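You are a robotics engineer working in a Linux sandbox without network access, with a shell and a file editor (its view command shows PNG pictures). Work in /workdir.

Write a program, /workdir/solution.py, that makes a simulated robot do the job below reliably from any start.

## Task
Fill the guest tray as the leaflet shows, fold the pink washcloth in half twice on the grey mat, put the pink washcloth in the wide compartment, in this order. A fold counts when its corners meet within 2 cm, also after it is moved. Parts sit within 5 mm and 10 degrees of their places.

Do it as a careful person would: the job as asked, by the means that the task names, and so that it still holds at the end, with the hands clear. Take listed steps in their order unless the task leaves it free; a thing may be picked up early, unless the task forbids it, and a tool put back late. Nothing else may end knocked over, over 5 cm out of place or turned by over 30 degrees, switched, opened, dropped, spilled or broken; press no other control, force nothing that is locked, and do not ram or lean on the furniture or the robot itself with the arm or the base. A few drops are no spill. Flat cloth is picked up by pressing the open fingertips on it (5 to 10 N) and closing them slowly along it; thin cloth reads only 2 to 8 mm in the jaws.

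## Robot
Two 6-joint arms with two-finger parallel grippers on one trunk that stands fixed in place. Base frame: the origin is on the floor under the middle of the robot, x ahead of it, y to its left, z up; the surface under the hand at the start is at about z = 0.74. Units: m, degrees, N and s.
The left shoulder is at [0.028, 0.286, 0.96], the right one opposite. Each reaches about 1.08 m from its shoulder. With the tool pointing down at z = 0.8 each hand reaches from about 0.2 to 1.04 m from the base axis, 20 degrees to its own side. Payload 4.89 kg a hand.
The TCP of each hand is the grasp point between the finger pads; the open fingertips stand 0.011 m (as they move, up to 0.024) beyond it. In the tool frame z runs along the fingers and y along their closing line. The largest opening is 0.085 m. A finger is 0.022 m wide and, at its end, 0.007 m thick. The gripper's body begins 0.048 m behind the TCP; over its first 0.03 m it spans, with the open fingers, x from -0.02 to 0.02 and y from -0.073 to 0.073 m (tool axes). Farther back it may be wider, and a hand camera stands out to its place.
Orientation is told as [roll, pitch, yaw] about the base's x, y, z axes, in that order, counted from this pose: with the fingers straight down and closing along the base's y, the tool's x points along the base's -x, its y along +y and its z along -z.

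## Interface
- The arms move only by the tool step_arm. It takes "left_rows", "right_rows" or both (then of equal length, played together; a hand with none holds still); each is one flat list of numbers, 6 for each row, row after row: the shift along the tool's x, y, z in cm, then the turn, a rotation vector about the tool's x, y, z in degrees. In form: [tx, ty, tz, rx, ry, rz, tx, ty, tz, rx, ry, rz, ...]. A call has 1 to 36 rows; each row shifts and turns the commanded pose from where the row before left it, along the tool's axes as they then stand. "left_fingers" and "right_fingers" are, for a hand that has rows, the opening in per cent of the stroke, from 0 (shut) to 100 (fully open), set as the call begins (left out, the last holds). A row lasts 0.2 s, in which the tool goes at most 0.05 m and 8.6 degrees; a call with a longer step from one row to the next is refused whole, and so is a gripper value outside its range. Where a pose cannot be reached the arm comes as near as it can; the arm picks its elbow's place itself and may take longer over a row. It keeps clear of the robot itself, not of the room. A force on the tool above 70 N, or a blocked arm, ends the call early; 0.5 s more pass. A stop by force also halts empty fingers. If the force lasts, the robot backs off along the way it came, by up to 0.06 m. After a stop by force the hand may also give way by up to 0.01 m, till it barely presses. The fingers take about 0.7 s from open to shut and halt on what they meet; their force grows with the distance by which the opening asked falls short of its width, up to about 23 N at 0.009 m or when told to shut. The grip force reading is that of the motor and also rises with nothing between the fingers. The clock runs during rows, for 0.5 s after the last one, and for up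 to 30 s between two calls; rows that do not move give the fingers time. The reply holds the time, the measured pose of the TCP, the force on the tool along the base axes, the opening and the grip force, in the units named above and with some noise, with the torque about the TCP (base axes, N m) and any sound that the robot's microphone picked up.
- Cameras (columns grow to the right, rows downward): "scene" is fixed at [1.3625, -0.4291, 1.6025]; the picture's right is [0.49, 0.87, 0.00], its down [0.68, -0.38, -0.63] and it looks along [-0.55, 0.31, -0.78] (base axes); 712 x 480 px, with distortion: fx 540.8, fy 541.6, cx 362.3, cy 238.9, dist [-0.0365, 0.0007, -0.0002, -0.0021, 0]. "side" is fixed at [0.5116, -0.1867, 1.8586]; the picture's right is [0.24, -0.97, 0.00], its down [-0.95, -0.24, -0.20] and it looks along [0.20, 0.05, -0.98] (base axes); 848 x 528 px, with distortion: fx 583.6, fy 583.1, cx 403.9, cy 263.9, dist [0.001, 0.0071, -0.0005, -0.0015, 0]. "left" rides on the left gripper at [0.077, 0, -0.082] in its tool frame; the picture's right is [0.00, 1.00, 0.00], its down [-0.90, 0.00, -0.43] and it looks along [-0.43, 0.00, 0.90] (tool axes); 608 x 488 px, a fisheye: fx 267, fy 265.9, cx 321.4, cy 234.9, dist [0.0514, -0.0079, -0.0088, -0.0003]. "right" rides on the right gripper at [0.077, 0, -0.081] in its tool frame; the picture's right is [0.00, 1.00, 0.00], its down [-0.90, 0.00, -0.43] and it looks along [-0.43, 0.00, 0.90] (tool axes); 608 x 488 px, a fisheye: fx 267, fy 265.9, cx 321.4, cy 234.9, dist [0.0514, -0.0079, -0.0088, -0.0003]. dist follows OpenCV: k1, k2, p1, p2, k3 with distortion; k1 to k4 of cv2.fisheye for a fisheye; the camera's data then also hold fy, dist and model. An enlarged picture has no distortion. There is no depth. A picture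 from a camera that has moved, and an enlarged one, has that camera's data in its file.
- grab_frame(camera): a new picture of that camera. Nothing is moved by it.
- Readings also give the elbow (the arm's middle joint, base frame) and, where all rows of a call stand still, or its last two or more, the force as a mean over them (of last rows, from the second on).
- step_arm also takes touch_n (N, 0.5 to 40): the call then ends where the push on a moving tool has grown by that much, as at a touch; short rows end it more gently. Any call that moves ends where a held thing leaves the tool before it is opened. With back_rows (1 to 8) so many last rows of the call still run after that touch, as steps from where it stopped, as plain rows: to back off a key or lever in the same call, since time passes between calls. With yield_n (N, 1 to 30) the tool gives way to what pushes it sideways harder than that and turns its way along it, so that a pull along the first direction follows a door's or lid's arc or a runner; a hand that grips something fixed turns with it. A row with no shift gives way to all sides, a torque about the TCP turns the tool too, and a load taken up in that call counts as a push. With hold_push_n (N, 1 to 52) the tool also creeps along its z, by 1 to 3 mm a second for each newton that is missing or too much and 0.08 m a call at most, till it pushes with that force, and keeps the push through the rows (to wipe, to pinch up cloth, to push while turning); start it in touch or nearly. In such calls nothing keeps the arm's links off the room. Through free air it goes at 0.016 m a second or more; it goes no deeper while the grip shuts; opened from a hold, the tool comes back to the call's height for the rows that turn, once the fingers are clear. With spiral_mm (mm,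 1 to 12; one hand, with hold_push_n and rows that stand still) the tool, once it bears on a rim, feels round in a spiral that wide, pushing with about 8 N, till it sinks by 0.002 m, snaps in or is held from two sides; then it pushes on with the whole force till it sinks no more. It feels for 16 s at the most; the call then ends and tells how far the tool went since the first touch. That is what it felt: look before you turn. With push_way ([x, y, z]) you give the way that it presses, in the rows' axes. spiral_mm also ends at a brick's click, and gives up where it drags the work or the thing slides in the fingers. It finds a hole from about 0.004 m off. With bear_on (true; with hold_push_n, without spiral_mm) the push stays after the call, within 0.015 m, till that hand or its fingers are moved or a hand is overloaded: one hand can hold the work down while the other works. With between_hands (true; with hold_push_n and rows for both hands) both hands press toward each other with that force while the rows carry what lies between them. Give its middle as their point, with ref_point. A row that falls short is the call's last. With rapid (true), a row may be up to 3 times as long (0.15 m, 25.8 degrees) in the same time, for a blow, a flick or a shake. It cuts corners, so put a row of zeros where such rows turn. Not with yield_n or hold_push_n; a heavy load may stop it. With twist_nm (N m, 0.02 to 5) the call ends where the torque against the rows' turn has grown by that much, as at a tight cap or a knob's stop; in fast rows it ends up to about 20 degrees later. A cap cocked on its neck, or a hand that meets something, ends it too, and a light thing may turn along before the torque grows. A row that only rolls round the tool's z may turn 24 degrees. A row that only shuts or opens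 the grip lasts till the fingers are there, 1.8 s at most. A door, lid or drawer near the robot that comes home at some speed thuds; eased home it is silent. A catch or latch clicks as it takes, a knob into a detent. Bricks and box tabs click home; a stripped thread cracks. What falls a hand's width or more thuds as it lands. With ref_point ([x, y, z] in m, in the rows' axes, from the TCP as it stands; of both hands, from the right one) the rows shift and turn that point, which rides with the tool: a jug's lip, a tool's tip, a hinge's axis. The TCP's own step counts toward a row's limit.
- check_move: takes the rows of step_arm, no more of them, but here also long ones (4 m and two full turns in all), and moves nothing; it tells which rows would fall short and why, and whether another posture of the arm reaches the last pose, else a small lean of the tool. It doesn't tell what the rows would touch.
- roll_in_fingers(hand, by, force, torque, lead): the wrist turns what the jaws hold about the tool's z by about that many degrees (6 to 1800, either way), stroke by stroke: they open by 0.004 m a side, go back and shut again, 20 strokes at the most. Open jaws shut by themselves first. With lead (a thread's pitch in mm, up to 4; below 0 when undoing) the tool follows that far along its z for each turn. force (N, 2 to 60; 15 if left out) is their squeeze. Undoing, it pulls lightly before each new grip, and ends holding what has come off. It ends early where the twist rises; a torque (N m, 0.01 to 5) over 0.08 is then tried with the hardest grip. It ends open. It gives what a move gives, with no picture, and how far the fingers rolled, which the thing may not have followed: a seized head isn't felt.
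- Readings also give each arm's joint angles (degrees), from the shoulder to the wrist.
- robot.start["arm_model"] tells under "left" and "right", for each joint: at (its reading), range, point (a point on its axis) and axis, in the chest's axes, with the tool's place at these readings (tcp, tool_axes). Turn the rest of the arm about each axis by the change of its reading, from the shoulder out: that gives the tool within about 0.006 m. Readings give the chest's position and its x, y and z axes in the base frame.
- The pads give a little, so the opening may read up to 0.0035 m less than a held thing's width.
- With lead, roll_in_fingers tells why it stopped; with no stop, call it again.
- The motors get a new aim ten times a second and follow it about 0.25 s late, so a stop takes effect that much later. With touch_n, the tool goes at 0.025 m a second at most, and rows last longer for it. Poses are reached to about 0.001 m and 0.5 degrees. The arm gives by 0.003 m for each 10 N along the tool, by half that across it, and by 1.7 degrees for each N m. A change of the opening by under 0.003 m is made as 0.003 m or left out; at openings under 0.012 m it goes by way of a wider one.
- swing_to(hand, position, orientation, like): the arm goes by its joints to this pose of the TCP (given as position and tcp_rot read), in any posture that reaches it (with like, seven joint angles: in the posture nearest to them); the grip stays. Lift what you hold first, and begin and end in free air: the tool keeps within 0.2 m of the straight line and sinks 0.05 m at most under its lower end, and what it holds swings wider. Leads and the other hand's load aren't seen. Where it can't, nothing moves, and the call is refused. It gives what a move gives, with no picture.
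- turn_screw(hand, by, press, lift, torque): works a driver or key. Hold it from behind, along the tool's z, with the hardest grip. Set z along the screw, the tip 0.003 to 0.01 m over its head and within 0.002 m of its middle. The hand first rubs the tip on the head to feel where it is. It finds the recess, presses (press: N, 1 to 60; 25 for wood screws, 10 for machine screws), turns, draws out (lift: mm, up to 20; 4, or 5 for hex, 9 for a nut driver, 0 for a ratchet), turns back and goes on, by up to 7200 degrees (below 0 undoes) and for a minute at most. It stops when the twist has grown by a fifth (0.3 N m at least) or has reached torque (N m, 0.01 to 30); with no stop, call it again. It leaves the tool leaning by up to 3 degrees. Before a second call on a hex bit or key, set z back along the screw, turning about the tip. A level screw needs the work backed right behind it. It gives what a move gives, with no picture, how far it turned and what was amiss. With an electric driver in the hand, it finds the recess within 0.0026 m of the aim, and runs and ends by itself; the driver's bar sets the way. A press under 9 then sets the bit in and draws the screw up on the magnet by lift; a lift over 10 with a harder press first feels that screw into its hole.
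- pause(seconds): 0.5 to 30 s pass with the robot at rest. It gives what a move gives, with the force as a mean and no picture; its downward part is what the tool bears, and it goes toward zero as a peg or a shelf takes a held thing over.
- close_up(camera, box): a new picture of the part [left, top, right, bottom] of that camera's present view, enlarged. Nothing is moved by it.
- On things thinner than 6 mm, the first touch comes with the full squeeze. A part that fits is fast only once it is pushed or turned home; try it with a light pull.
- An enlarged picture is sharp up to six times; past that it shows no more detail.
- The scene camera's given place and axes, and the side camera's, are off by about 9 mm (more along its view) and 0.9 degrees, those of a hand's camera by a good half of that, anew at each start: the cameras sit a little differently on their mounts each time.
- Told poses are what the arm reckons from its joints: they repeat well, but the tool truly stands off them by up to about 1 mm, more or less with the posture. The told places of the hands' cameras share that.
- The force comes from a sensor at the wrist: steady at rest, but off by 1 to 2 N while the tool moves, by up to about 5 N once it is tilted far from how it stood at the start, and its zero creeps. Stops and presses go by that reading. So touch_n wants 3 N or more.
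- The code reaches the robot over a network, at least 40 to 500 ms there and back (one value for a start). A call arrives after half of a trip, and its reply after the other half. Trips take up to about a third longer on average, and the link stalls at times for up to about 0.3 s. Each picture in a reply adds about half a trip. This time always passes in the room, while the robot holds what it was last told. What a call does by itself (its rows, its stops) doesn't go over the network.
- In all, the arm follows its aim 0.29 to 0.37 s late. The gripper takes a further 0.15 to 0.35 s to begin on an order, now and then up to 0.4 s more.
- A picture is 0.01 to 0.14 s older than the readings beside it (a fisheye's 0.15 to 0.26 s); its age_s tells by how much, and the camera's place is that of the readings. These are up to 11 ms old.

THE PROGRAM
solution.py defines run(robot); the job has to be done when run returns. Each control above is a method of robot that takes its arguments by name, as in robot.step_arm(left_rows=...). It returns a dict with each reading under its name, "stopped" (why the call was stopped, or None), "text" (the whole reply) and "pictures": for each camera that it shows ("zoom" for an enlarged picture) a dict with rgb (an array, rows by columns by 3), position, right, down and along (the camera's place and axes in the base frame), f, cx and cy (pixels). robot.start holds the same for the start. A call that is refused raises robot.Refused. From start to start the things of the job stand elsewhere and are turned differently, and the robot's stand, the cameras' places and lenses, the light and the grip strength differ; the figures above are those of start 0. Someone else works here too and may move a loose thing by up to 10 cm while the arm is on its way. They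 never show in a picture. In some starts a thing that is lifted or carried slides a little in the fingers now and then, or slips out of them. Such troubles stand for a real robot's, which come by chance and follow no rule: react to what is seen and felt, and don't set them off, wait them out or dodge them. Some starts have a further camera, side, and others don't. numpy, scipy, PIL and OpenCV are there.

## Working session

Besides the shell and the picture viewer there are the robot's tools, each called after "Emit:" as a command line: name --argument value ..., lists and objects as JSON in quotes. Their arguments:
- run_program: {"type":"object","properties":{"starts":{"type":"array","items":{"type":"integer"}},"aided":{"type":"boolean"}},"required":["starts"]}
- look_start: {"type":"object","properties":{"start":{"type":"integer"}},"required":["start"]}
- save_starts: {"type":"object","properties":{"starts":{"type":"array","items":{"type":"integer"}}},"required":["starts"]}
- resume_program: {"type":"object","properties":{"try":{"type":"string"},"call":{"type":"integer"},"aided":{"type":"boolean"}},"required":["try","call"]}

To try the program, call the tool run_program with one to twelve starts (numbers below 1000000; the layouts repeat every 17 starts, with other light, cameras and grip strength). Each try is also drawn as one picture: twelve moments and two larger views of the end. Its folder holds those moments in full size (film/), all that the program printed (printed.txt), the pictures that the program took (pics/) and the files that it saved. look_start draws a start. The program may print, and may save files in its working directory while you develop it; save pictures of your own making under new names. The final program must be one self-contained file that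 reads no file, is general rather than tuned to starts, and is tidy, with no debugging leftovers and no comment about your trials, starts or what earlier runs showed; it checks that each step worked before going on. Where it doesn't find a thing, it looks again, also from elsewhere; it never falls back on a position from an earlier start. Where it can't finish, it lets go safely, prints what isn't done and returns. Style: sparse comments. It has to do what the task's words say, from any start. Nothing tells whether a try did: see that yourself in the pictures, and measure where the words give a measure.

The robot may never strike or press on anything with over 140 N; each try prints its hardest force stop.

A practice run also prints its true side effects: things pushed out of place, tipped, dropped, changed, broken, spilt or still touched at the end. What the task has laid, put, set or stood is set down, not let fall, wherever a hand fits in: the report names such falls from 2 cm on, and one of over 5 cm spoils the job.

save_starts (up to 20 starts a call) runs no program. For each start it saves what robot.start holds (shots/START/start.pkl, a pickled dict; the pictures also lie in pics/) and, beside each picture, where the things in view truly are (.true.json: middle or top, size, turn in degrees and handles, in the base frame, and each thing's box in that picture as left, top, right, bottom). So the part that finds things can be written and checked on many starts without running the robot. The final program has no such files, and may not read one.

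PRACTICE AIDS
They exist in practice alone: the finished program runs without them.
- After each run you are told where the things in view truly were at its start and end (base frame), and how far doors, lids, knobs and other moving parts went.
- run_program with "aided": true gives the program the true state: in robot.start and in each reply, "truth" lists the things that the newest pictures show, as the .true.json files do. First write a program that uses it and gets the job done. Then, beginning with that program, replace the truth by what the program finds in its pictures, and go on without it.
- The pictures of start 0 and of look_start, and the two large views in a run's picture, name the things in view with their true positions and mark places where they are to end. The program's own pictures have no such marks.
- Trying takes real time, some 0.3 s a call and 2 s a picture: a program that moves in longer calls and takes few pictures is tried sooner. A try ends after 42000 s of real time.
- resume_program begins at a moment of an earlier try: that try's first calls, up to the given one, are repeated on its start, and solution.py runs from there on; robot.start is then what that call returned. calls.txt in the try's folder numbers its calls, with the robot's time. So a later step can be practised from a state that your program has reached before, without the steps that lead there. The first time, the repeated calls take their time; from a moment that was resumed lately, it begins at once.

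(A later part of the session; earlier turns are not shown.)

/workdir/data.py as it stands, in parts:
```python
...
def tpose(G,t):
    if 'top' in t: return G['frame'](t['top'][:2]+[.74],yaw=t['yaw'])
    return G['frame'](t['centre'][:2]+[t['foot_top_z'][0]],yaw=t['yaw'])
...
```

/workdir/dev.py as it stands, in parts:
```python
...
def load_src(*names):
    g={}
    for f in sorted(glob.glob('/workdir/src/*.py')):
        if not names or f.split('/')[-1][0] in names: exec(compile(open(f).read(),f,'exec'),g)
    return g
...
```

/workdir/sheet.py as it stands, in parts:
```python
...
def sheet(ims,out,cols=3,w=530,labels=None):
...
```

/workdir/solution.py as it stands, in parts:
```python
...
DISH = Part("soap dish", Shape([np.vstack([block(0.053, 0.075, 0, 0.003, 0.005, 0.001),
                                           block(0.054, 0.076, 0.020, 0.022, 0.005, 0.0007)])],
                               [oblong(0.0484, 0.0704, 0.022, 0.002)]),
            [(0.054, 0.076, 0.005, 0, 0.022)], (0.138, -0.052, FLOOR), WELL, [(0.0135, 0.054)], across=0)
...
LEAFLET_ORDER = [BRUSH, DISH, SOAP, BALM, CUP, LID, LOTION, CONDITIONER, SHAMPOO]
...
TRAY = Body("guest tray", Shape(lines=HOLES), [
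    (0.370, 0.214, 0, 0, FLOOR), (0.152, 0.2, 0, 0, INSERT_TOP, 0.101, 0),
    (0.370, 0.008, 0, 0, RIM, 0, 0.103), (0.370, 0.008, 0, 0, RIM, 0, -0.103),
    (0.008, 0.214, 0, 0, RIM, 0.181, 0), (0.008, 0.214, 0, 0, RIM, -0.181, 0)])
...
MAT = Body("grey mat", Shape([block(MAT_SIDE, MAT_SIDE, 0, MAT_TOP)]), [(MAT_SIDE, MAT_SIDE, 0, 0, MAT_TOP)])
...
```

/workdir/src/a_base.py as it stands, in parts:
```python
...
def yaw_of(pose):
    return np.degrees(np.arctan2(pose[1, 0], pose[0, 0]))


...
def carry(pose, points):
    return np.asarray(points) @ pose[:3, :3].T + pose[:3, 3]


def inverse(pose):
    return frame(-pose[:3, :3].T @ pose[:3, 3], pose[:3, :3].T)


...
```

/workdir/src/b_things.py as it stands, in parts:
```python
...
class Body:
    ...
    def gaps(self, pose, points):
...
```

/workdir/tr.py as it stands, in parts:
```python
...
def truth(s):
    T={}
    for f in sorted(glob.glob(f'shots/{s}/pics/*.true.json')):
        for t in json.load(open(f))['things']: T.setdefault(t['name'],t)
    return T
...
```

```bash
cd /workdir && cat src/f_table.py src/g_parts.py dbg.py mk.sh t7.py dev.py data.py
```

```text
# ---------------------------------------------------------------- what is where

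TABLE_AREA = vec(0.5, -0.68), vec(1.05, 0.62)
ON_TABLE = vec(0.01, 0.01, 0.0005, 0, 0, 3)
MOUNT_SLACK = vec(0.004, 0.004, 0.006, 0.5, 0.5, 0.5)
FIND_ORDER = [CUP, SOAP, LOTION, CONDITIONER, SHAMPOO, BALM, LID, DISH, BRUSH]
PARKED = {hand: frame((0.5, 0.52 * side, 1.05), tool_axes()) for hand, side in SIDE.items()}


class Table:
    """The poses of the tray, the mat and the parts, kept up by looking."""

    def __init__(self, rig):
        self.rig, self.at, self.seated, self.trodden = rig, {}, [], []

    def things(self, *but):
        poses = {**self.at, **{part: self.at[TRAY] @ part.seat for part in self.seated}}
        return [(body, pose) for body, pose in poses.items() if body not in but]

    def hiders(self, *but):
        return [(body.shape, pose) for body, pose in self.things(TRAY, MAT, *but)]

    def safe_height(self, *but):
        return max([TABLE_Z + 0.082] + [pose[2, 3] + body.height for body, pose in self.things(*but)]) + 0.02

    def clearance(self, points, *but):
        """How near the points come to the things, or to the leaflet that leans back behind the tray."""
        back = carry(self.at[TRAY], oblong(0.37, 0.214, 0))[:, 0].max() + 0.01
        least = (back + 0.36 * (points[:, 2] - TABLE_Z) - points[:, 0]).min()
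        for body, pose in self.things(*but):
            if body is TRAY or np.linalg.norm(points[0, :2] - pose[:2, 3]) < 0.25:
                least = min(least, body.gaps(pose, points).min())
        return least

    def sweep(self, x=0.78, tilt=0.0):
        views = {hand: [] for hand in SIDE}
        for y in (0.0, 0.26):
            self.rig.move({hand: [frame((x, y - 0.13 + 0.25 * side, 1.05), tool_axes(0, tilt))]
                           for hand, side in SIDE.items()})
            for hand in SIDE:
                views[hand].append(self.rig.look(hand))
        return views

    def survey(self):
        for x, tilt in ((0.78, 0), (0.72, 15), (0.66, 25)):
            views = self.sweep(x, tilt)
            both = views["left"] + views["right"]
            found = {body: Plan(views[hand], TABLE_AREA[0], TABLE_AREA[1] + [0.15, 0], 0.003).find(body)
                     for body, hand in ((TRAY, "right"), (MAT, "left"))}
            if min(score for _, score in found.values()) > 0.4:
                break
        else:
            raise Trouble("the tray and the mat were not both found")
        self.at = {body: pose for body, (pose, _) in found.items()}
        bare = box(np.arange(0.66, 1.0, 0.01), np.arange(-0.5, 0.5, 0.01), [TABLE_Z])
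        bare = bare[np.all([body.gaps(pose, bare) > 0.01 for body, pose in self.things()], axis=0)]
        for hand in SIDE:
            self.rig.cameras[hand].wood = np.median(np.vstack([
                sample(view.tones, view.project(bare[view.shows(bare) & (unit(view.eye - bare)[:, 2] > 0.7)])[None])[0]
                for view in views[hand]]), axis=0)
        self.calibrate("right", TRAY, oblong(0.17, 0.21, INSERT_TOP, 0, INSERT_MIDDLE[0]), 0.25)
        self.calibrate("left", MAT, oblong(MAT_SIDE + 0.02, MAT_SIDE + 0.02, MAT_TOP), 0.32)
        self.find_parts(both, *TABLE_AREA, FIND_ORDER)

    def calibrate(self, hand, body, window, distance):
        """Look at the body from three sides, to learn how the hand's camera sits on its mount."""
        window, views, seen = carry(self.at[body], window), [], []
        heading = np.degrees(np.arctan2(*(window.mean(axis=0) - shoulder(hand))[1::-1]))
        for yaw, tilt in ((65, -5), (0, 25), (-65, -5)):
            pose = viewpoint(window.mean(axis=0), distance, heading + yaw, tilt)
            while posture(hand, pose)[0] > LONGEST - 0.02:
                pose = shifted(pose, -0.01 * turn(UP * heading)[:, 0])
            self.rig.move({hand: [pose], other(hand): [PARKED[other(hand)]]}, rest=3)
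            view = self.rig.look(hand, window)
            pose, _ = self.around(view, self.at[body], 0.24).find(body, yaw_of(self.at[body]) + np.arange(-2, 3))
            pose, share = fit(body.shape, pose, [view], vec(0.01, 0.01, 0.01, 1, 1, 3), (0.004, 0.002, 0.001))
            if share > 0.4:
                views.append(view)
                seen.append(pose)
        if len(views) < 2:
            raise Trouble(f"the {body.name} could not be measured")
        self.at[body], _ = fit(body.shape, self.at[body], views, ON_TABLE, (0.001, 0.002, 0.001, 0.0006),
                               mount_slack=MOUNT_SLACK, seen=seen)

    @staticmethod
    def around(view, pose, half):
        return Plan([view], pose[:2, 3] - half, pose[:2, 3] + half)

    def find_parts(self, views, low, high, parts):
        """Search an area for the parts and note where they are; gives those that were seen."""
        plan, seen = Plan(views, low, high), []
        for part in sorted(parts, key=FIND_ORDER.index):
            taken = self.things(MAT, *(p for p in parts if p not in seen))
            pose, score = plan.find(part, taken=taken)
            if score > part.looks.least:
                near = [view for view in views if unit(view.eye - place_of(pose))[2] > 0.6]
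                self.at[part] = fit(part.shape, pose, near, ON_TABLE, (0.003, 0.002))[0] if near else pose
                seen.append(part)
        return seen

    def review(self, view, middle):
        """Look for the loose parts near a place again, as someone may have moved them."""
        near = [body for body, pose in self.at.items()
                if isinstance(body, Part) and np.linalg.norm(pose[:2, 3] - middle[:2]) < 0.12]
        return self.find_parts([view], middle[:2] - 0.17, middle[:2] + 0.17, near)

    def refind_tray(self, view, others=()):
        others = self.hiders() + list(others)
        pose, share = fit(TRAY.shape, self.at[TRAY], [view], ON_TABLE * [0.2, 0.2, 1, 0, 0, 0.2], others=others)
        if share < 0.45:
            pose, _ = self.around(view, self.at[TRAY], 0.33).find(TRAY, yaw_of(self.at[TRAY]) + np.arange(-39, 40, 3))
            pose, share = fit(TRAY.shape, pose, [view], ON_TABLE, (0.005, 0.003, 0.002, 0.001), others)
            if share > 0.45:
                self.at[TRAY] = pose
        return share > 0.45


# ---------------------------------------------------------------- filling the tray

class Mishap(Trouble):
    """A step went wrong, but may be tried again after a new look."""


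class Grasp:
    """A way to move a part: the tool's poses where it takes it and where it sets it down."""

    def __init__(self, hand, width, take, opening, put, goal):
        self.hand, self.width, self.take, self.opening, self.put, self.goal = hand, width, take, opening, put, goal


RELEASE = 0.006


def hold_pose(height, width, yaw, tilt):
    """The tool in a part's axes, with the lowest corner of the fingertips at that height."""
    axes = tool_axes(yaw, tilt)
    pad = height + 0.011 * abs(axes[2, 0]) - 0.010 * axes[2, 2]
    return frame(UP * pad + axes[:, 2] * (0.010 - tip_length(width)), axes)


class Filler:
    def __init__(self, rig, table):
        self.rig, self.table = rig, table

    def best_hold(self, hand, part, pose, hold, tilt, extras, least):
        """The cheapest way to have the hand at the part: (cost, tool's pose, opening)."""
        height, width = hold
        best, roll_now = (np.inf, None, None), posture(hand, self.rig.pose(hand))[1]
        for yaw in range(0, 360, 15) if part.across is None else (part.across - 90, part.across + 90):
            tool = pose @ hold_pose(height, width, yaw, tilt)
            if not reachable(hand, tool, 0.008):
                continue
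            for extra in extras:
                opening = min(width + extra, STROKE)
                skin = carry(tool, hand_skin(opening))
                room = min(self.table.clearance(skin, part), skin[:, 2].min() - TABLE_Z + 0.002)
                roll = posture(hand, tool)[1]
                cost = (max(0.008 - room, 0) * 1000 + (extras[0] - extra) * 300
                        + (abs(roll) + abs(roll - roll_now)) / 120)
                if room > least and cost < best[0]:
                    best = cost, tool, opening
        return best

    def plan(self, hand, part, goal):
        best, grasp = np.inf, None
        for rank, hold in enumerate(part.holds):
            for tilt in (0, 8, 16, -8, 24, -16, 32, -24):
                cost = 3 * rank + abs(tilt) / 5
                if cost < best:
                    taking, take, opening = self.best_hold(hand, part, self.table.at[part], hold, tilt, (0.02, 0.01), 0.002)
                    putting, put, _ = self.best_hold(hand, part, goal, hold, tilt, (RELEASE,), 0) if take is not None else (np.inf,) * 3
                    if cost + taking + putting < best:
                        best, grasp = cost + taking + putting, Grasp(hand, hold[1], take, opening, put, goal)
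        return grasp

    def free_spots(self, part):
        """Places on the table among the things, within both hands' reach, roomiest first."""
        corners = [carry(pose, body.skin)[:, :2] for body, pose in self.table.things()] + self.table.trodden
        planes = ConvexHull(np.vstack(corners)).equations
        spots = box(np.arange(0.6, 0.8, 0.01), np.arange(-0.2, 0.2, 0.01), [TABLE_Z])
        spots = spots[(spots[:, :2] @ planes[:, :2].T + planes[:, 2]).max(axis=1) < -0.02]
        room = np.min([body.gaps(pose, spots) for body, pose in self.table.things(part)], axis=0)
        order = np.argsort(np.abs(spots[:, 1]) * 0.05 - np.minimum(room, 0.07))
        return [frame(spots[k], yaw=yaw_of(self.table.at[part])) for k in order[:40:8] if room[k] > 0.03]

    def choose(self, part):
        """Straight into the tray if the right hand can do it, else to a spot from which it can."""
        grasp = self.plan("right", part, self.table.at[TRAY] @ part.seat)
        for spot in self.free_spots(part) if grasp is None else ():
            for hand in SIDE:
                grasp = grasp or self.plan(hand, part, spot)
        if grasp is None:
            raise Trouble(f"no way was found to take the {part.name}")
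        return grasp

    def aloft(self, hand, tool, below):
        """The pose raised till a point that far below it passes over everything."""
        return within_reach(hand, shifted(tool, UP * max(self.table.safe_height() + below - tool[2, 3], 0)))

    def travel(self, hand, tool, below=0.035, opening=None):
        route = [self.aloft(hand, self.rig.pose(hand), below), self.aloft(hand, tool, below)]
        stop = self.rig.move({hand: route, other(hand): [PARKED[other(hand)]]}, openings=opening and {hand: opening})
        if stop:
            raise Mishap(stop)

    def take(self, part):
        """Pick the part up; gives the grasp and the part's pose in the tool's axes."""
        rig, table = self.rig, self.table
        grasp = self.choose(part)
        for _ in range(4):
            hand, before = grasp.hand, table.at[part]
            self.travel(hand, grasp.take, opening=grasp.opening)
            if part not in table.review(rig.look(hand), place_of(before)):
                raise Mishap(f"the {part.name} is not where it was")
            last, grasp = grasp, self.choose(part)
            if grasp.hand == hand and np.linalg.norm(place_of(table.at[part]) - place_of(before)) < 0.02:
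                break
        self.travel(hand, grasp.take, opening=grasp.opening)
        rig.move({hand: [shifted(grasp.take, UP * (part.height - grasp.take[2, 3] + table.at[part][2, 3] + 0.035))]}, rest=0)
        if rig.feel(hand, grasp.take, 0.005):
            raise Mishap(f"the hand met something beside the {part.name}")
        view = rig.look(hand, carry(table.at[part], part.skin))
        pose, share = fit(part.shape, table.at[part], [view], ON_TABLE * [0.3, 0.3, 1, 0, 0, 1], others=table.hiders(part))
        note("at", part, pose, share, view)
        if share < 0.3:
            raise Mishap(f"the {part.name} is not between the fingers")
        rig.move({hand: [shifted(grasp.take, (place_of(pose) - place_of(table.at[part])) * [1, 1, 0])]})
        rig.grip({hand: grasp.width - 0.010})
        note("gripped", part, pose, rig.opening(hand))
        if abs(rig.opening(hand) - grasp.width) > 0.005:
            rig.grip({hand: grasp.opening})
            raise Mishap(f"the {part.name} was not gripped")
        table.trodden.append(carry(table.at.pop(part), part.skin)[:, :2])
        held = inverse(rig.pose(hand)) @ pose
        return grasp, self.centred(part, held)

    @staticmethod
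    def centred(part, held):
        """The jaws centre what they hold and turn flat sides to themselves."""
        held = shifted(held, vec(0, -carry(held, UP * part.holds[0][0])[1], 0))
        if part.across is not None:
            side = held[:3, :3] @ turn(UP * part.across)[:, 0]
            held = held @ frame(yaw=np.degrees(np.arcsin(np.cross(side, [0, np.sign(side[1]), 0]) @ held[:3, 2])))
        return held

    def aim(self, part, hand, held, goal):
        """The tool's pose that has the held part at the goal, with the least turn."""
        now = yaw_of(self.rig.pose(hand) @ held if self.wanted is None else self.wanted @ held)
        period = 180 if part.across is not None else 1e-6
        return goal @ frame(yaw=now - yaw_of(goal) - wrap(now - yaw_of(goal), period)) @ inverse(held)

    def move_part(self, part):
        rig, table = self.rig, self.table
        grasp, held = self.take(part)
        hand, into_tray = grasp.hand, grasp.goal[2, 3] > TABLE_Z + 0.001
        below = grasp.put[2, 3] - grasp.goal[2, 3] + 0.004
        self.wanted = grasp.put
        rig.move({hand: [shifted(rig.pose(hand), UP * 0.012)]}, rest=0)
        self.travel(hand, grasp.put, below)
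        goal = grasp.goal
        if into_tray:
            view = rig.look(hand)
            ok = table.refind_tray(view, [(part.shape, rig.pose(hand) @ held)])
            note("tray", TRAY, table.at[TRAY], ok, view)
            goal = table.at[TRAY] @ part.seat
        entry = part.entry if into_tray else 0
        rig.move({hand: [shifted(self.aim(part, hand, held, goal), UP * (entry + 0.006))]}, step=0.03, rest=3)
        if into_tray:
            tool = rig.pose(hand)
            view = rig.look(hand, np.vstack([carry(tool @ held, part.skin), carry(goal, ring(0.06, entry))]))
            pose, share = fit(part.shape, tool @ held, [view], vec(0.001, 0.001, 0.001, 1, 1, 1), others=table.hiders())
            note("held", part, tool @ held, 0)
            note("held fit", part, pose, share, view)
            held = inverse(tool) @ pose
            pose, share = fit(TRAY.shape, table.at[TRAY], [view], vec(0.002, 0.002, 0.0005, 0, 0, 0.3), (0.002, 0.001, 0.0006),
                              table.hiders() + [(part.shape, pose)])
            note("tray fit", TRAY, pose, share, view)
            goal = pose @ part.seat
            rig.move({hand: [shifted(self.aim(part, hand, held, goal), UP * (entry + 0.003))]})
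        tool = self.aim(part, hand, held, goal)
        rig.feel(hand, shifted(tool, -UP * 0.002), 0.0015)
        short = rig.pose(hand)[2, 3] - tool[2, 3]
        note("down", part, rig.pose(hand) @ held, short)
        if short > max(entry - 0.004, 0.004):
            way = (rig.pose(hand)[:3, :3].T @ -UP).round(4).tolist()
            rig.play({hand: [rig.pose(hand)] * 3}, hold_push_n=6, spiral_mm=3, push_way=way)
            note("spiral", part, rig.pose(hand) @ held, rig.pose(hand)[2, 3] - tool[2, 3], rig.now["text"])
        rig.grip({hand: grasp.width + RELEASE})
        if into_tray:
            table.seated.append(part)
        else:
            table.at[part] = rig.pose(hand) @ held
        rig.move({hand: [shifted(rig.pose(hand), UP * 0.015), self.aloft(hand, rig.pose(hand), 0.035)]})
        if into_tray:
            view = rig.look(hand, carry(goal, np.vstack([part.skin, ring(0.06, entry)])))
            pose, share = fit(part.shape, goal, [view], vec(0.002, 0.002, 0.002, 1, 1, 2), others=table.hiders(part))
            note("seated", part, pose, share, view)
        return into_tray

    def fill(self, parts=LEAFLET_ORDER):
        for part in parts:
            for _ in range(3):
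                if self.move_part(part):
                    break


# ---- development harness
import pickle, time
class Spy:
    def __init__(s,robot):
        s.r=robot; s.start=robot.start; s.Refused=robot.Refused; s.log=[]; s.st=robot.start; s.truth={}; s.tag=''; s.n=0; s.t0=time.time(); s.note(robot.start)
    def note(s,r):
        for t in r.get('truth') or []: s.truth[t['name'].replace('travel ','')]=t
    def __getattr__(s,name):
        def f(**kw):
            r=getattr(s.r,name)(**kw); s.note(r); s.n+=1
            if 't' in r: s.st=r
            if r.get('stopped'): print('   [%d] stopped:'%s.n,r['stopped'])
            for p in (r.get('pictures') or {}).values():
                s.log.append(dict(cam=kw.get('camera'),tag=s.tag,n=s.n,pic=p,st={k:v for k,v in s.st.items() if k not in('pictures','text','truth','arm_model')},truth=r.get('truth')))
            return r
        return f
    def tpose(s,name):
        t=s.truth[name]
        if 'top' in t: return frame(t['top'][:2]+[TABLE_Z],yaw=t['yaw'])
        return frame(t['centre'][:2]+[t['foot_top_z'][0]],yaw=t['yaw'])
    def aim(s,cam,pt,half,tag=''):
        c=s.cams[cam] if hasattr(s,'cams') and 'cams' in s.__dict__ else s.start['pictures'][cam]
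        d=np.array(pt)-c['position']; z=d@c['along']; u=c['cx']+c['f']*(d@c['right'])/z; v=c['cy']+c['f']*(d@c['down'])/z
        w=c['f']*half/z; H,W=c['rgb'].shape[:2]; s.tag=tag
        return s.close_up(camera=cam,box=[int(x) for x in (max(0,u-w*W/H),max(0,v-w),min(W,u+w*W/H),min(H,v+w))])
    def save(s):
        pickle.dump(s.log,open('log.pkl','wb')); print('real %.0f s, calls %d'%(time.time()-s.t0,s.n))
#!/bin/bash
# mk.sh extra.py... : sources + harness + experiment
cat src/[a-x]_*.py dbg.py "$@" > solution.py; python3 -c "compile(open('solution.py').read(),'s','exec')"
from data import *
from tr import truth
G=load_src(*'abcdefg'); globals().update(G)
class R:
    def pose(s,h): return frame((.78,-.3 if h=='right' else .3,1.0),tool_axes())
for s in range(17):
    T={k.replace('travel ',''):v for k,v in truth(s).items()}; tb=Table(R()); F=Filler(tb.rig,tb); txt=''; t0=time.time()
    miss=[b.name for b in [TRAY,MAT]+LEAFLET_ORDER if b.name not in T]
    if miss: print(s,miss); continue
    tb.at={b:tpose(G,T[b.name]) for b in [TRAY,MAT]+LEAFLET_ORDER}
    for p in LEAFLET_ORDER:
        for k in range(3):
            try: g=F.choose(p)
            except Trouble as e: txt+=' !!'+p.name; tb.at.pop(p); tb.seated.append(p); break
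            txt+=' %s %s t%d h%d y%d>%d'%(p.name.split()[0 if 'bottle' in p.name else 1][:4],g.hand[0],180-lean_of(g.take),(g.take[2,3]-.74)*1e3,lean_and_yaw(g.take)[1],lean_and_yaw(g.put)[1])
            tb.trodden.append(carry(tb.at.pop(p),p.skin)[:,:2])
            if g.goal[2,3]>.741: tb.seated.append(p); txt+='|'; break
            tb.at[p]=g.goal; txt+=str(g.goal[:2,3].round(2))
    print(s,'%.0fs'%(time.time()-t0),txt)
import pickle,glob,sys,json,time
def load_src(*names):
    g={}
    for f in sorted(glob.glob('/workdir/src/*.py')):
        if not names or f.split('/')[-1][0] in names: exec(compile(open(f).read(),f,'exec'),g)
    return g
import cv2, numpy as np
from sheet import sheet
def draw(G,view,things,scale=1,im=None):
    if im is None: im=cv2.resize(view.picture['rgb'][:,:,::-1],None,fx=scale,fy=scale,interpolation=cv2.INTER_CUBIC)
    for shape,pose in things:
        P,_=shape.edges(pose,view,max(.0008,3*view.pixel_size(pose[:3,3]))); P=G['carry'](pose,P); ok=view.shows(P)
        for (u,v),o in zip((view.project(P)+.5)*scale-.5,ok):
            if abs(u)<5000 and abs(v)<5000: cv2.circle(im,(int(u*16),int(v*16)),10,(0,0,255) if o else (255,0,0),-1,cv2.LINE_AA,4)
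    return im
from dev import *
import glob
def datasets(G):
    out={}
    for d in sorted(glob.glob('runs/015_*'))+['runs/005_start11','runs/005_start15']:
        L=pickle.load(open(d+'/log.pkl','rb')); s=int(d.split('start')[1])
        T=L[0].get('all')
        if T is None:
            T={}
            for l in L:
                for t in l['truth'] or []: T[t['name'].replace('travel ','')]=t
            L=L[:4]+[l for l in L[4:] if l['cam']=='right' and 'dist' not in l['pic']]
        out[s]=(L,T)
    return out
def tpose(G,t):
    if 'top' in t: return G['frame'](t['top'][:2]+[.74],yaw=t['yaw'])
    return G['frame'](t['centre'][:2]+[t['foot_top_z'][0]],yaw=t['yaw'])
def views(G,L,mounts):
    V=[]
    for l in L:
        h=l['cam']; st=l['st']
        tool=G['frame'](st[h+'_position'],G['Rotation'].from_euler('xyz',st[h+'_tcp_rot'],degrees=True).as_matrix()@G['DOWN'])
        cover=[(G['Shape']([G['box'](*s) for s in G['finger_boxes'](st[h+'_opening'])]),tool)]
        V.append(G['View'](l['pic'],mounts[h],cover))
    return V
```

View /workdir/start0/pics/000_side.png

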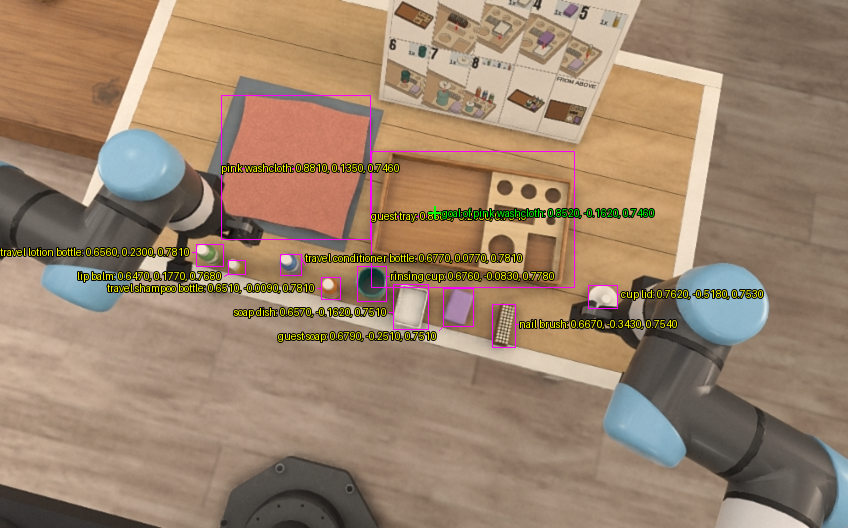

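```bash
cd /workdir && cat tr.py clib.py c3.py c6.py c8.py last.sh sheet.py; python3 t7.py
```

```text
import json,glob
def truth(s):
    T={}
    for f in sorted(glob.glob(f'shots/{s}/pics/*.true.json')):
        for t in json.load(open(f))['things']: T.setdefault(t['name'],t)
    return T
if __name__=='__main__':
  for s in range(17):
    print('---',s)
    for n,t in truth(s).items():
        print('  ',n,t.get('centre',t.get('top')),t.get('size'),t.get('yaw'),t.get('tilt',''),t.get('corners',''))

def lean_pose(tip,yaw,lean=(0,0,0),w=0.0):
    A=turn(np.array(lean,float))@tool_axes(yaw)
    return frame(np.array(tip)-A[:,2]*tip_length(w),A)
def cl(spy,tag=''):
    t=spy.truth['pink washcloth']; c=np.array(t['own_corners'])
    print(tag,'t',spy.st['t'],'open',spy.st['left_opening'],spy.st['right_opening'],'F',spy.st['left_wrist_force'],spy.st['right_wrist_force'],'z',spy.st['left_position'][2],spy.st['right_position'][2],'corners',(c*1000).round().astype(int).tolist(),t['top_z'],t['lies_open'])
    return c
CAMS={'scene':dict(position=np.array([1.4024,0.0189,1.5793]))}
def setup(robot):
    spy=Spy(robot); rig=Rig(spy)
    pics={c:robot.grab_frame(camera=c) for c in ('scene','side','left')}
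    for r in pics.values(): spy.note(r)
    spy.start=dict(robot.start); spy.start['pictures']={c:r['pictures'][c] for c,r in pics.items()}; spy.start['pictures']['right']=spy.start['pictures']['left']
    return spy,rig
def tips(rig,h):
    p=rig.pose(h); return carry(p,[0,0,tip_length(rig.opening(h))])
def hl(spy,rig,h,tag='',r=.05):
    spy.tag=tag; return rig.look(h,tips(rig,h)+box((-r,r),(-r,r),(-r/2,r/2)))
def pinch(spy,rig,h,edge,out,depth=.034,w=.045,lean=8,steps=4,share=1.0,push=7,z=.747,flip=False,hover=.012):
    out=unit(vec(out[0],out[1],0)); yaw=wrap(np.degrees(np.arctan2(out[1],out[0]))-90,180)+(180 if flip else 0)
    L=np.cross(UP,out)*lean
    c=vec(edge[0],edge[1],z)-out*(depth-w/2)
    p=lean_pose(c,yaw,L,w)
    rig.move({h:[shifted(p,UP*.045),shifted(p,UP*hover)]},openings={h:w})
    rig.play({h:[rig.pose(h)]*8},hold_push_n=push); cl(spy,'press')
    ws=list(np.linspace(w,.008,steps+1))
    for a,b in zip(ws,ws[1:]):
        q=shifted(rig.pose(h),-out*share*(a-b)/2)
        rig.play({h:[q,q]},{h:0 if b<.0081 else b},hold_push_n=push); cl(spy,'step')
    rig.play({h:[rig.pose(h)]*2},{h:0},hold_push_n=push); cl(spy,'shut')
    return yaw,L
def cl(spy,tag=''):
    t=spy.truth['pink washcloth']; c=np.array(t['own_corners'])
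    d=np.linalg.norm(c[:,None,:2]-c[None,:,:2],axis=2).max()
    print('%-7s'%tag,'t%.0f'%spy.st['t'],'w %.1f %.1f'%(1e3*spy.st['left_opening'],1e3*spy.st['right_opening']),'F',spy.st['left_wrist_force'],spy.st['right_wrist_force'],'z',spy.st['left_position'][2],spy.st['right_position'][2],' '.join('(%d %d %d)'%tuple(x) for x in (c*1000).round()),t['top_z'],t['lies_open'],'spread %d'%(d*1e3) if d<.1 else '')
    return c
def reach(h,tip,yaw,lean,w=0):
    d=unit(vec(*(vec(tip)-shoulder(h))[:2],0)); ax=np.cross(d,UP)
    for t in range(0,40):
        A=turn(ax*t)@turn(np.array(lean,float))@tool_axes(yaw); p=frame(vec(tip)-A[:,2]*tip_length(w),A)
        if reachable(h,p,.004): break
    return p
def letgo(spy,rig,h,out,w=.034,steps=2,share=1):
    ws=np.linspace(rig.opening(h),w,steps+1); q=rig.pose(h)
    for a,b in zip(ws,ws[1:]):
        q=shifted(q,vec(out)*share*(b-a)/2); rig.play({h:[q,q]},{h:b}); cl(spy,'open')

def run(robot):
    spy,rig=setup(robot); c=cl(spy); w=.04
    Y={'left':-90,'right':-90}
    T0={'left':vec(c[0,0]+.012,c[0,1]-.02,.746),'right':vec(c[1,0]+.012,c[1,1]+.02,.746)}
    P={h:lean_pose(T0[h],Y[h],(0,-4,0),w) for h in Y}
    rig.move({h:[shifted(p,UP*.05),shifted(p,UP*.008)] for h,p in P.items()},openings={h:w for h in P})
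    rig.play({h:[rig.pose(h)]*6 for h in P},hold_push_n=7); cl(spy,'press')
    rig.play({h:[rig.pose(h)]*5 for h in P},{h:0 for h in P},hold_push_n=7); cl(spy,'close')
    def at(x,z,lean=0,slack=.003): return {h:lean_pose((x,T0[h][1]-SIDE[h]*slack,z),Y[h],(0,-lean,0),0) for h in Y}
    def go(L,step=.025): 
        L=[at(*a) for a in L]; rig.move({h:[a[h] for a in L] for h in Y},step=step)
    go([(.755,.80),(.70,.86)]); c=cl(spy,'dragged')
    xf=(c[2,0]+c[3,0])/2
    go([(xf-.135,.865,5),(xf-.034,.765,14)]); cl(spy,'over')
    rig.grip({h:.04 for h in Y}); cl(spy,'open')
    go([(xf-.02,.84,14)]); 
    rig.move({'right':[frame((.7,-.2,.92),tool_axes(0))],'left':[frame((.8,.3,.85),tool_axes(0))]}); c=cl(spy,'away'); spy.aim('scene',(.82,.18,.76),.13,'fold1')
    print('CALL',spy.n+3)
    w=.045; x=(c[0,0]+c[3,0])/2-.055; y=(c[0,1]+c[3,1])/2; yr=(c[1,1]+c[2,1])/2
    p=lean_pose((x,y-.012,.747),0,(-8,0,0),w)
    rig.move({'left':[shifted(p,UP*.04),shifted(p,UP*.012)]},openings={'left':w})
    rig.play({'left':[rig.pose('left')]*8},hold_push_n=7); cl(spy,'press'); hl(spy,rig,'left','press')
    rig.play({'left':[rig.pose('left')]*5},{'left':0},hold_push_n=7); cl(spy,'close'); hl(spy,rig,'left','shut')
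    A=lambda y,z,l=0: lean_pose((x,y,z),0,(-l,0,0),0)
    rig.move({'left':[A(y-.04,.80,4),A(yr+.135,.86)]},step=.025); cl(spy,'top'); spy.aim('scene',(.82,.18,.79),.13,'top'); hl(spy,rig,'left','top',.08)
    rig.move({'left':[A(yr+.034,.778)]},step=.025); cl(spy,'over'); spy.aim('scene',(.82,.12,.77),.1,'over')
    rig.grip({'left':.045}); cl(spy,'open')
    rig.move({'left':[A(yr+.02,.86)]},step=.025); cl(spy,'away'); spy.aim('scene',(.82,.12,.77),.1,'away'); hl(spy,rig,'left','away',.1)
    spy.save()
def run(robot):
    spy,rig=setup(robot); c=cl(spy)
    x=(c[0,0]+c[3,0])/2-.06; y=(c[0,1]+c[3,1])/2
    pinch(spy,rig,'left',(x,y),(0,1))
    A=lambda y,z,l=0: lean_pose((x,y,z),0,(-l,0,0),0)
    rig.move({'left':[A(y,.762,8)]},step=.02); c=cl(spy,'drag'); yr=(c[1,1]+c[2,1])/2
    rig.move({'left':[A(y-.03,.815,4),A(yr+.135,.86)]},step=.025); c=cl(spy,'top'); yr=(c[1,1]+c[2,1])/2
    rig.move({'left':[A(yr+.039,.778,10)]},step=.025); cl(spy,'over')
    rig.grip({'left':.045}); cl(spy,'open')
    rig.move({'left':[A(yr+.02,.86),frame((.7,.4,.95),tool_axes(0))]},step=.04); c=cl(spy,'away'); spy.aim('scene',(.82,.15,.77),.1,'away')
    print('CALL',spy.n+3)
    h='right'; x=c[2,0]-.05; y=c[:,1].min()+.005
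    rig.move({h:[frame((x,y,.9),tool_axes(0))]})
    pinch(spy,rig,h,(x,y),(0,-1),depth=.048,w=.062,lean=12,steps=5,z=.750,hover=.016); spy.aim('scene',(.84,y+.04,.77),.06,'shut'); hl(spy,rig,h,'shut')
    A=lambda y,z,l=0: lean_pose((x,y,z),0,(l,0,0),0)
    if rig.move({h:[A(y+.07,.83,8),A(y+.11,.91,0)]},step=.025): spy.save(); return
    cl(spy,'up'); spy.aim('scene',(x,y+.11,.85),.1,'up')
    m=place_of(spy.tpose('wide compartment'))
    B=lambda dx,z,l: lean_pose((m[0]+dx,m[1],z),-90,(0,-l,0),0)
    rig.move({h:[B(.05,.90,20)]},step=.03); cl(spy,'there'); spy.aim('scene',(m[0]+.05,m[1],.83),.12,'there')
    rig.move({h:[B(.045,.855,20),B(0,.82,20),B(-.025,.762,20)]},step=.02); cl(spy,'down'); spy.aim('scene',(m[0],m[1],.77),.11,'down')
    rig.grip({h:.05}); cl(spy,'open')
    rig.move({h:[B(-.06,.85,20)]},step=.025); cl(spy,'away'); spy.aim('scene',(m[0],m[1],.77),.11,'away'); hl(spy,rig,h,'away',.14)
    spy.save()
def run(robot):
    spy,rig=setup(robot); c=cl(spy); h='right'
    m=place_of(spy.tpose('wide compartment'))
    B=lambda dx,z,l: reach(h,(m[0]+dx,m[1],z),-90,(0,-l,0))
    rig.move({h:[B(.055,.86,25),B(.01,.825,35),B(-.02,.775,42)]},step=.02); cl(spy,'down'); spy.aim('scene',(m[0],m[1],.77),.09,'down'); spy.aim('side',(m[0],m[1],.77),.12,'down')
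    rig.grip({h:.034}); cl(spy,'open')
    rig.move({h:[B(-.06,.81,42),B(-.06,.86,20)]},step=.025); cl(spy,'away'); spy.aim('scene',(m[0],m[1],.77),.09,'away'); hl(spy,rig,h,'away',.14)
    spy.save()
#!/bin/bash
d=$(ls -dt runs/*/ | head -1); echo $d; python3 sheet.py $d "${1:-all}" ${2:-4} ${3:-400}
import pickle,sys,cv2,numpy as np
def sheet(ims,out,cols=3,w=530,labels=None):
    g=[]
    h=int(w*max(i.shape[0]/i.shape[1] for i in ims))
    for k,i in enumerate(ims):
        s=min(w/i.shape[1],h/i.shape[0]); j=cv2.resize(i,None,fx=s,fy=s,interpolation=cv2.INTER_AREA if s<1 else cv2.INTER_CUBIC)
        c=np.zeros((h,w,3),np.uint8); j=j[:h,:w]; c[:j.shape[0],:j.shape[1]]=j
        if labels: cv2.putText(c,str(labels[k]),(4,18),0,.55,(0,0,255),2)
        g.append(c)
    while len(g)%cols: g.append(np.zeros_like(g[0]))
    cv2.imwrite(out,np.vstack([np.hstack(g[i:i+cols]) for i in range(0,len(g),cols)]))
if __name__=='__main__':
    L=pickle.load(open(sys.argv[1]+'/log.pkl','rb'))
    idx=eval(sys.argv[2]) if len(sys.argv)>2 and sys.argv[2]!='all' else range(len(L))
    idx=[i for i in idx if i<len(L)]
    sheet([L[i]['pic']['rgb'][:,:,::-1] for i in idx],'v/s.png',int(sys.argv[3]) if len(sys.argv)>3 else 3,int(sys.argv[4]) if len(sys.argv)>4 else 530,[f"{i} {L[i]['tag']}" for i in idx])
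0 0s  brus r t0 h40 y1>-85| dish r t32 h38 y0>4| soap r t0 h33 y-6>4| balm r t0 h56 y39>-10| cup r t0 h68 y23>4| lid r t0 h37 y-20>4| loti r t0 h59 y37>-10| cond r t0 h59 y27>-55| sham r t0 h59 y23>-55|
1 0s  brus r t0 h40 y-15>88| dish r t0 h35 y-23>-2| soap r t0 h33 y-6>-2| balm r t0 h56 y58>-2| cup r t0 h68 y30>-2| lid r t0 h37 y-18>-2| loti r t8 h61 y37>-2| cond r t7 h61 y37>-46| sham r t16 h61 y33>72|
2 0s  brus r t0 h40 y8>-91| dish r t0 h35 y72>-1| soap r t0 h33 y-3>-1| balm r t8 h57 y54>-15| cup r t0 h68 y45>-1| lid r t0 h37 y-17>-1| loti r t8 h61 y33>-15| cond r t7 h61 y24>-45| sham r t8 h61 y25>-45|
3 0s  brus r t0 h40 y-8>-85| dish r t0 h35 y77>4| soap r t0 h33 y22>4| balm r t0 h56 y24>-10| cup r t0 h68 y17>4| lid r t0 h37 y-17>4| loti r t8 h61 y38>-10| cond r t8 h61 y25>-40| sham r t32 h61 y39>-55|
4 1s  brus r t0 h40 y61>-84| !!soap dish soap r t0 h33 y18>5| balm r t0 h56 y21>-8| cup r t0 h68 y25>5| lid r t0 h37 y-7>5| loti r t7 h61 y46>-8| cond r t8 h61 y35>-39| sham r t8 h61 y31>-39|
5 0s  brus r t0 h40 y-14>84| dish r t0 h35 y23>-5| soap r t0 h33 y-17>-5| balm r t0 h56 y32>-5| cup r t0 h68 y23>9| lid r t0 h37 y-12>9| loti r t15 h61 y36>-5| cond r t8 h61 y35>-50| sham r t7 h61 y35>54|
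6 0s  brus r t0 h40 y-76>90| dish r t0 h35 y21>0| soap r t0 h33 y72>0| balm r t16 h58 y20>0| cup r t0 h68 y29>0| lid r t0 h37 y8>0| loti r t8 h61 y38>0| cond r t8 h61 y35>-44| sham r t15 h61 y25>75|
7 0s  brus r t0 h40 y86>-85| !!soap dish soap r t0 h33 y-16>4| balm r t8 h57 y34>-10| cup r t0 h68 y22>4| lid r t0 h37 y-6>4| loti r t0 h59 y20>-10| cond r t23 h62 y46>-55| sham r t0 h59 y32>-55|
8 1s  brus r t0 h40 y-7>88| dish r t0 h35 y24>-2| soap r t0 h33 y18>-2| balm l t0 h56 y8>-22[ 0.74 -0.03] balm r t0 h56 y23>-2| cup r t0 h68 y26>-2| lid r t0 h37 y-16>-2| loti r t8 h61 y32>-2| cond r t15 h61 y41>-62| sham r t15 h61 y37>-46|
9 0s  brus r t0 h40 y29>-81| dish r t23 h38 y0>-171| soap r t0 h33 y-28>8| balm r t0 h56 y-9>-5| cup r t0 h68 y12>-5| lid r t0 h37 y-21>-5| loti r t8 h61 y19>-5| cond r t8 h61 y31>-35| sham r t8 h61 y32>-35|
10 0s  brus r t8 h41 y6>88| dish r t0 h35 y104>-1| soap r t0 h33 y19>-1| balm r t15 h58 y42>12| cup r t8 h69 y18>-2| lid r t0 h37 y-3>-2| loti r t0 h59 y13>12| cond r t0 h59 y22>57| sham r t0 h59 y37>57|
11 0s  brus r t0 h40 y-12>-88| dish r t0 h35 y-35>1| soap r t0 h33 y26>1| balm l t0 h56 y2>-26[ 0.71 -0.16] balm r t0 h56 y18>-12| cup r t0 h68 y11>1| lid r t0 h37 y-4>1| loti r t8 h61 y18>-12| cond r t8 h61 y36>-42| sham r t8 h61 y24>-42|
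12 0s  brus r t0 h40 y-94>87| dish r t15 h38 y-5>-2| soap r t15 h35 y-11>-2| balm r t0 h56 y37>11| cup r t8 h69 y18>11| lid r t7 h38 y-17>11| loti r t8 h61 y41>11| cond r t0 h59 y25>56| sham r t0 h59 y29>56|
13 0s  brus r t0 h40 y-2>86| dish r t15 h38 y0>-3| soap r t15 h35 y-26>-3| balm r t0 h56 y37>10| cup r t23 h71 y49>10| lid r t7 h38 y-10>10| loti r t0 h59 y34>26| cond r t0 h59 y39>55| sham r t0 h59 y24>55|
14 0s  brus r t0 h40 y49>-85| dish r t16 h38 y2>4| soap r t0 h33 y-18>4| balm r t8 h57 y41>-10| cup r t0 h68 y22>4| lid r t0 h37 y-14>4| loti r t32 h61 y44>4| cond r t8 h61 y26>-40| sham r t8 h61 y45>-40|
15 1s  brus r t0 h40 y99>72| dish r t23 h38 y75>-17| soap r t24 h35 y2>162| balm r t23 h58 y36>12| cup r t15 h70 y23>-3| lid r t15 h39 y-13>-3| loti r t0 h59 y29>12| cond r t0 h59 y21>41| sham l t0 h59 y9>-20[0.68 0.  ] sham r t0 h59 y24>41|
16 0s  brus r t0 h40 y62>89| dish r t0 h35 y82>-1| soap r t0 h33 y-13>-1| balm r t0 h56 y-3>-1| cup r t0 h68 y19>14| lid r t0 h37 y-1>14| loti r t15 h61 y45>-1| cond r t8 h61 y34>-45| sham r t16 h61 y38>73|
```

```bash
cd /workdir && cat > t8.py <<'E'
from data import *
from tr import truth
G=load_src(*'abcdefg'); globals().update(G)
for s in range(17):
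    T={k.replace('travel ',''):v for k,v in truth(s).items()}
    at={b:tpose(G,T[b.name]) for b in [TRAY,MAT]+LEAFLET_ORDER}
    d=at[DISH]
    txt='%2d dish %s yaw %.0f:'%(s,d[:2,3].round(3),yaw_of(d))
    for b in LEAFLET_ORDER+[TRAY]:
        if b is DISH: continue
        g=DISH.gaps(d,carry(at[b],b.skin))
        if g.min()<.035: txt+=' %s %.0f@%s'%(b.name,g.min()*1e3,(carry(inverse(d),carry(at[b],b.skin)[g.argmin()])*1e3).round()[:2])
    print(txt)
E
python3 t8.py
python3 - <<'E'
import cv2
from sheet import sheet
import glob
ims=[cv2.imread(glob.glob(f'/workdir/shots/{s}/pics/*scene.png')[0]) for s in (4,7)]
sheet(ims,'/workdir/v/s.png',2,712)
E
```

```text
 0 dish [ 0.657 -0.162] yaw -89: rinsing cup 25@[-52.  24.]
 1 dish [ 0.722 -0.116] yaw -113:
 2 dish [ 0.708 -0.212] yaw -17: guest soap 18@[ 26. -56.]
 3 dish [ 0.704 -0.108] yaw 167: guest soap 24@[-1. 62.] rinsing cup 29@[ 45. -58.] guest tray 30@[-54. -47.]
 4 dish [ 0.672 -0.115] yaw -90: guest soap 17@[44. 16.] rinsing cup 33@[-60. -10.]
 5 dish [ 0.675 -0.063] yaw -66: guest soap 27@[ 54. -27.]
 6 dish [ 0.73  -0.058] yaw -68: guest tray 20@[32. 56.]
 7 dish [ 0.673 -0.101] yaw -97: rinsing cup 26@[-53.   4.]
 8 dish [ 0.71 -0.08] yaw -65:
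 9 dish [ 0.713 -0.217] yaw -89: rinsing cup 23@[-50. -31.] guest tray 22@[-23.  60.]
10 dish [ 0.675 -0.087] yaw 15: nail brush 21@[24. 59.]
11 dish [ 0.703 -0.178] yaw 54:
12 dish [ 0.712 -0.166] yaw -95: guest soap 28@[ 55. -19.]
13 dish [ 0.692 -0.073] yaw 90:
14 dish [ 0.665 -0.045] yaw -87: rinsing cup 20@[-47.  34.]
15 dish [0.869 0.019] yaw -14:
16 dish [ 0.655 -0.074] yaw 172:
```

View /workdir/v/s.png

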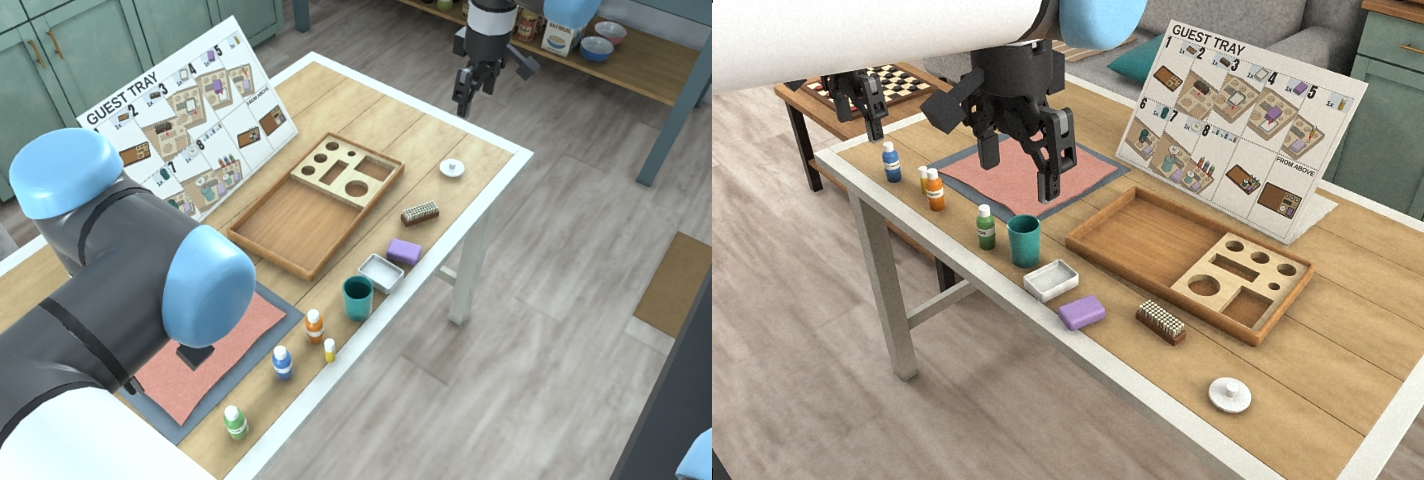

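```bash
cd /workdir && python3 - <<'E'
from tr import truth
for k,v in truth(4).items(): print(k,{a:b for a,b in v.items() if a not in('box','name')})
E
ls runs | tail -30; ls runs/015_start17; cat e5.py
```

```text
guest tray {'centre': [0.892, -0.193, 0.754], 'size': [0.37, 0.214, 0.028], 'yaw': -84.0, 'tilt': 0, 'foot_top_z': [0.74, 0.768]}
travel shampoo bottle {'centre': [0.683, 0.064, 0.781], 'size': [0.03, 0.03, 0.082], 'yaw': 1.0, 'tilt': 0, 'foot_top_z': [0.74, 0.822]}
travel conditioner bottle {'centre': [0.68, 0.149, 0.781], 'size': [0.03, 0.03, 0.082], 'yaw': 140.0, 'tilt': 0, 'foot_top_z': [0.74, 0.822]}
travel lotion bottle {'centre': [0.668, 0.269, 0.781], 'size': [0.03, 0.03, 0.082], 'yaw': -164.0, 'tilt': 0, 'foot_top_z': [0.74, 0.822]}
nail brush {'centre': [0.699, -0.29, 0.754], 'size': [0.08, 0.028, 0.028], 'yaw': -118.0, 'tilt': 0, 'foot_top_z': [0.74, 0.768]}
lip balm {'centre': [0.637, 0.079, 0.768], 'size': [0.017, 0.017, 0.056], 'yaw': -68.0, 'tilt': 0, 'foot_top_z': [0.74, 0.796]}
rinsing cup {'centre': [0.659, -0.028, 0.778], 'size': [0.055, 0.054, 0.075], 'yaw': -34.0, 'tilt': 0, 'foot_top_z': [0.74, 0.815]}
soap dish {'centre': [0.672, -0.115, 0.751], 'size': [0.054, 0.076, 0.022], 'yaw': -90.0, 'tilt': 0, 'foot_top_z': [0.74, 0.762]}
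guest soap {'centre': [0.668, -0.187, 0.751], 'size': [0.042, 0.064, 0.022], 'yaw': 108.0, 'tilt': 0, 'foot_top_z': [0.74, 0.762]}
cup lid {'centre': [0.723, -0.455, 0.753], 'size': [0.056, 0.056, 0.027], 'yaw': 52.0, 'tilt': 0, 'foot_top_z': [0.74, 0.767]}
pink washcloth {'centre': [0.887, 0.194, 0.746], 'corners': [[1.009, 0.329, 0.746], [0.746, 0.323, 0.746], [0.756, 0.063, 0.746], [1.019, 0.069, 0.746]], 'top_z': 0.748, 'own_corners': [[0.746, 0.323, 0.746], [0.756, 0.063, 0.746], [1.019, 0.069, 0.746], [1.009, 0.329, 0.746]], 'lies_open': 1.0}
grey mat {'top': [0.885, 0.195, 0.743], 'size': [0.308, 0.308], 'yaw': -90.0}
wide compartment {'top': [0.885, -0.117, 0.746], 'size': [0.198, 0.194], 'yaw': -84.0}
002_start7
003_start7
004_start7
005_start11
005_start15
006_start8
007_start8
008_start8
009_start8
010_start8
011_start8
012_start8
013_start8
014_start8
015_start17
015_start18
015_start19
015_start20
015_start21
015_start22
015_start23
015_start26
015_start27
015_start29
015_start30
015_start31
calls.txt
film
film.png
log.pkl
pics
printed.txt
solution.py

def run(robot):
    spy=Spy(robot); rig=Rig(spy)
    def high(y): return frame((.78,y,1.05),tool_axes())
    for yr,yl in ((-.38,.12),(-.12,.38)):
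        rig.move({'right':[high(yr)],'left':[high(yl)]}); spy.tag='survey'; rig.look('right'); rig.look('left')
    tray=spy.tpose('guest tray')
    hand='right'; target=carry(tray,INSERT_MIDDLE)
    heading=np.degrees(np.arctan2(*(target-shoulder(hand))[1::-1]))
    for yaw,tilt in ((65,-5),(0,25),(-65,-5)):
        for back in np.arange(0,.2,.01):
            p=shifted(viewpoint(target,.25,heading+yaw,tilt),-back*turn(UP*heading)[:,0])
            if reachable(hand,p,.02): break
        rig.move({hand:[p]}); spy.tag='cal'
        rig.look(hand,carry(tray,oblong(.17,.21,INSERT_TOP,0,.101,0)))
    spy.log[0]['all']=spy.truth
    spy.save()
```

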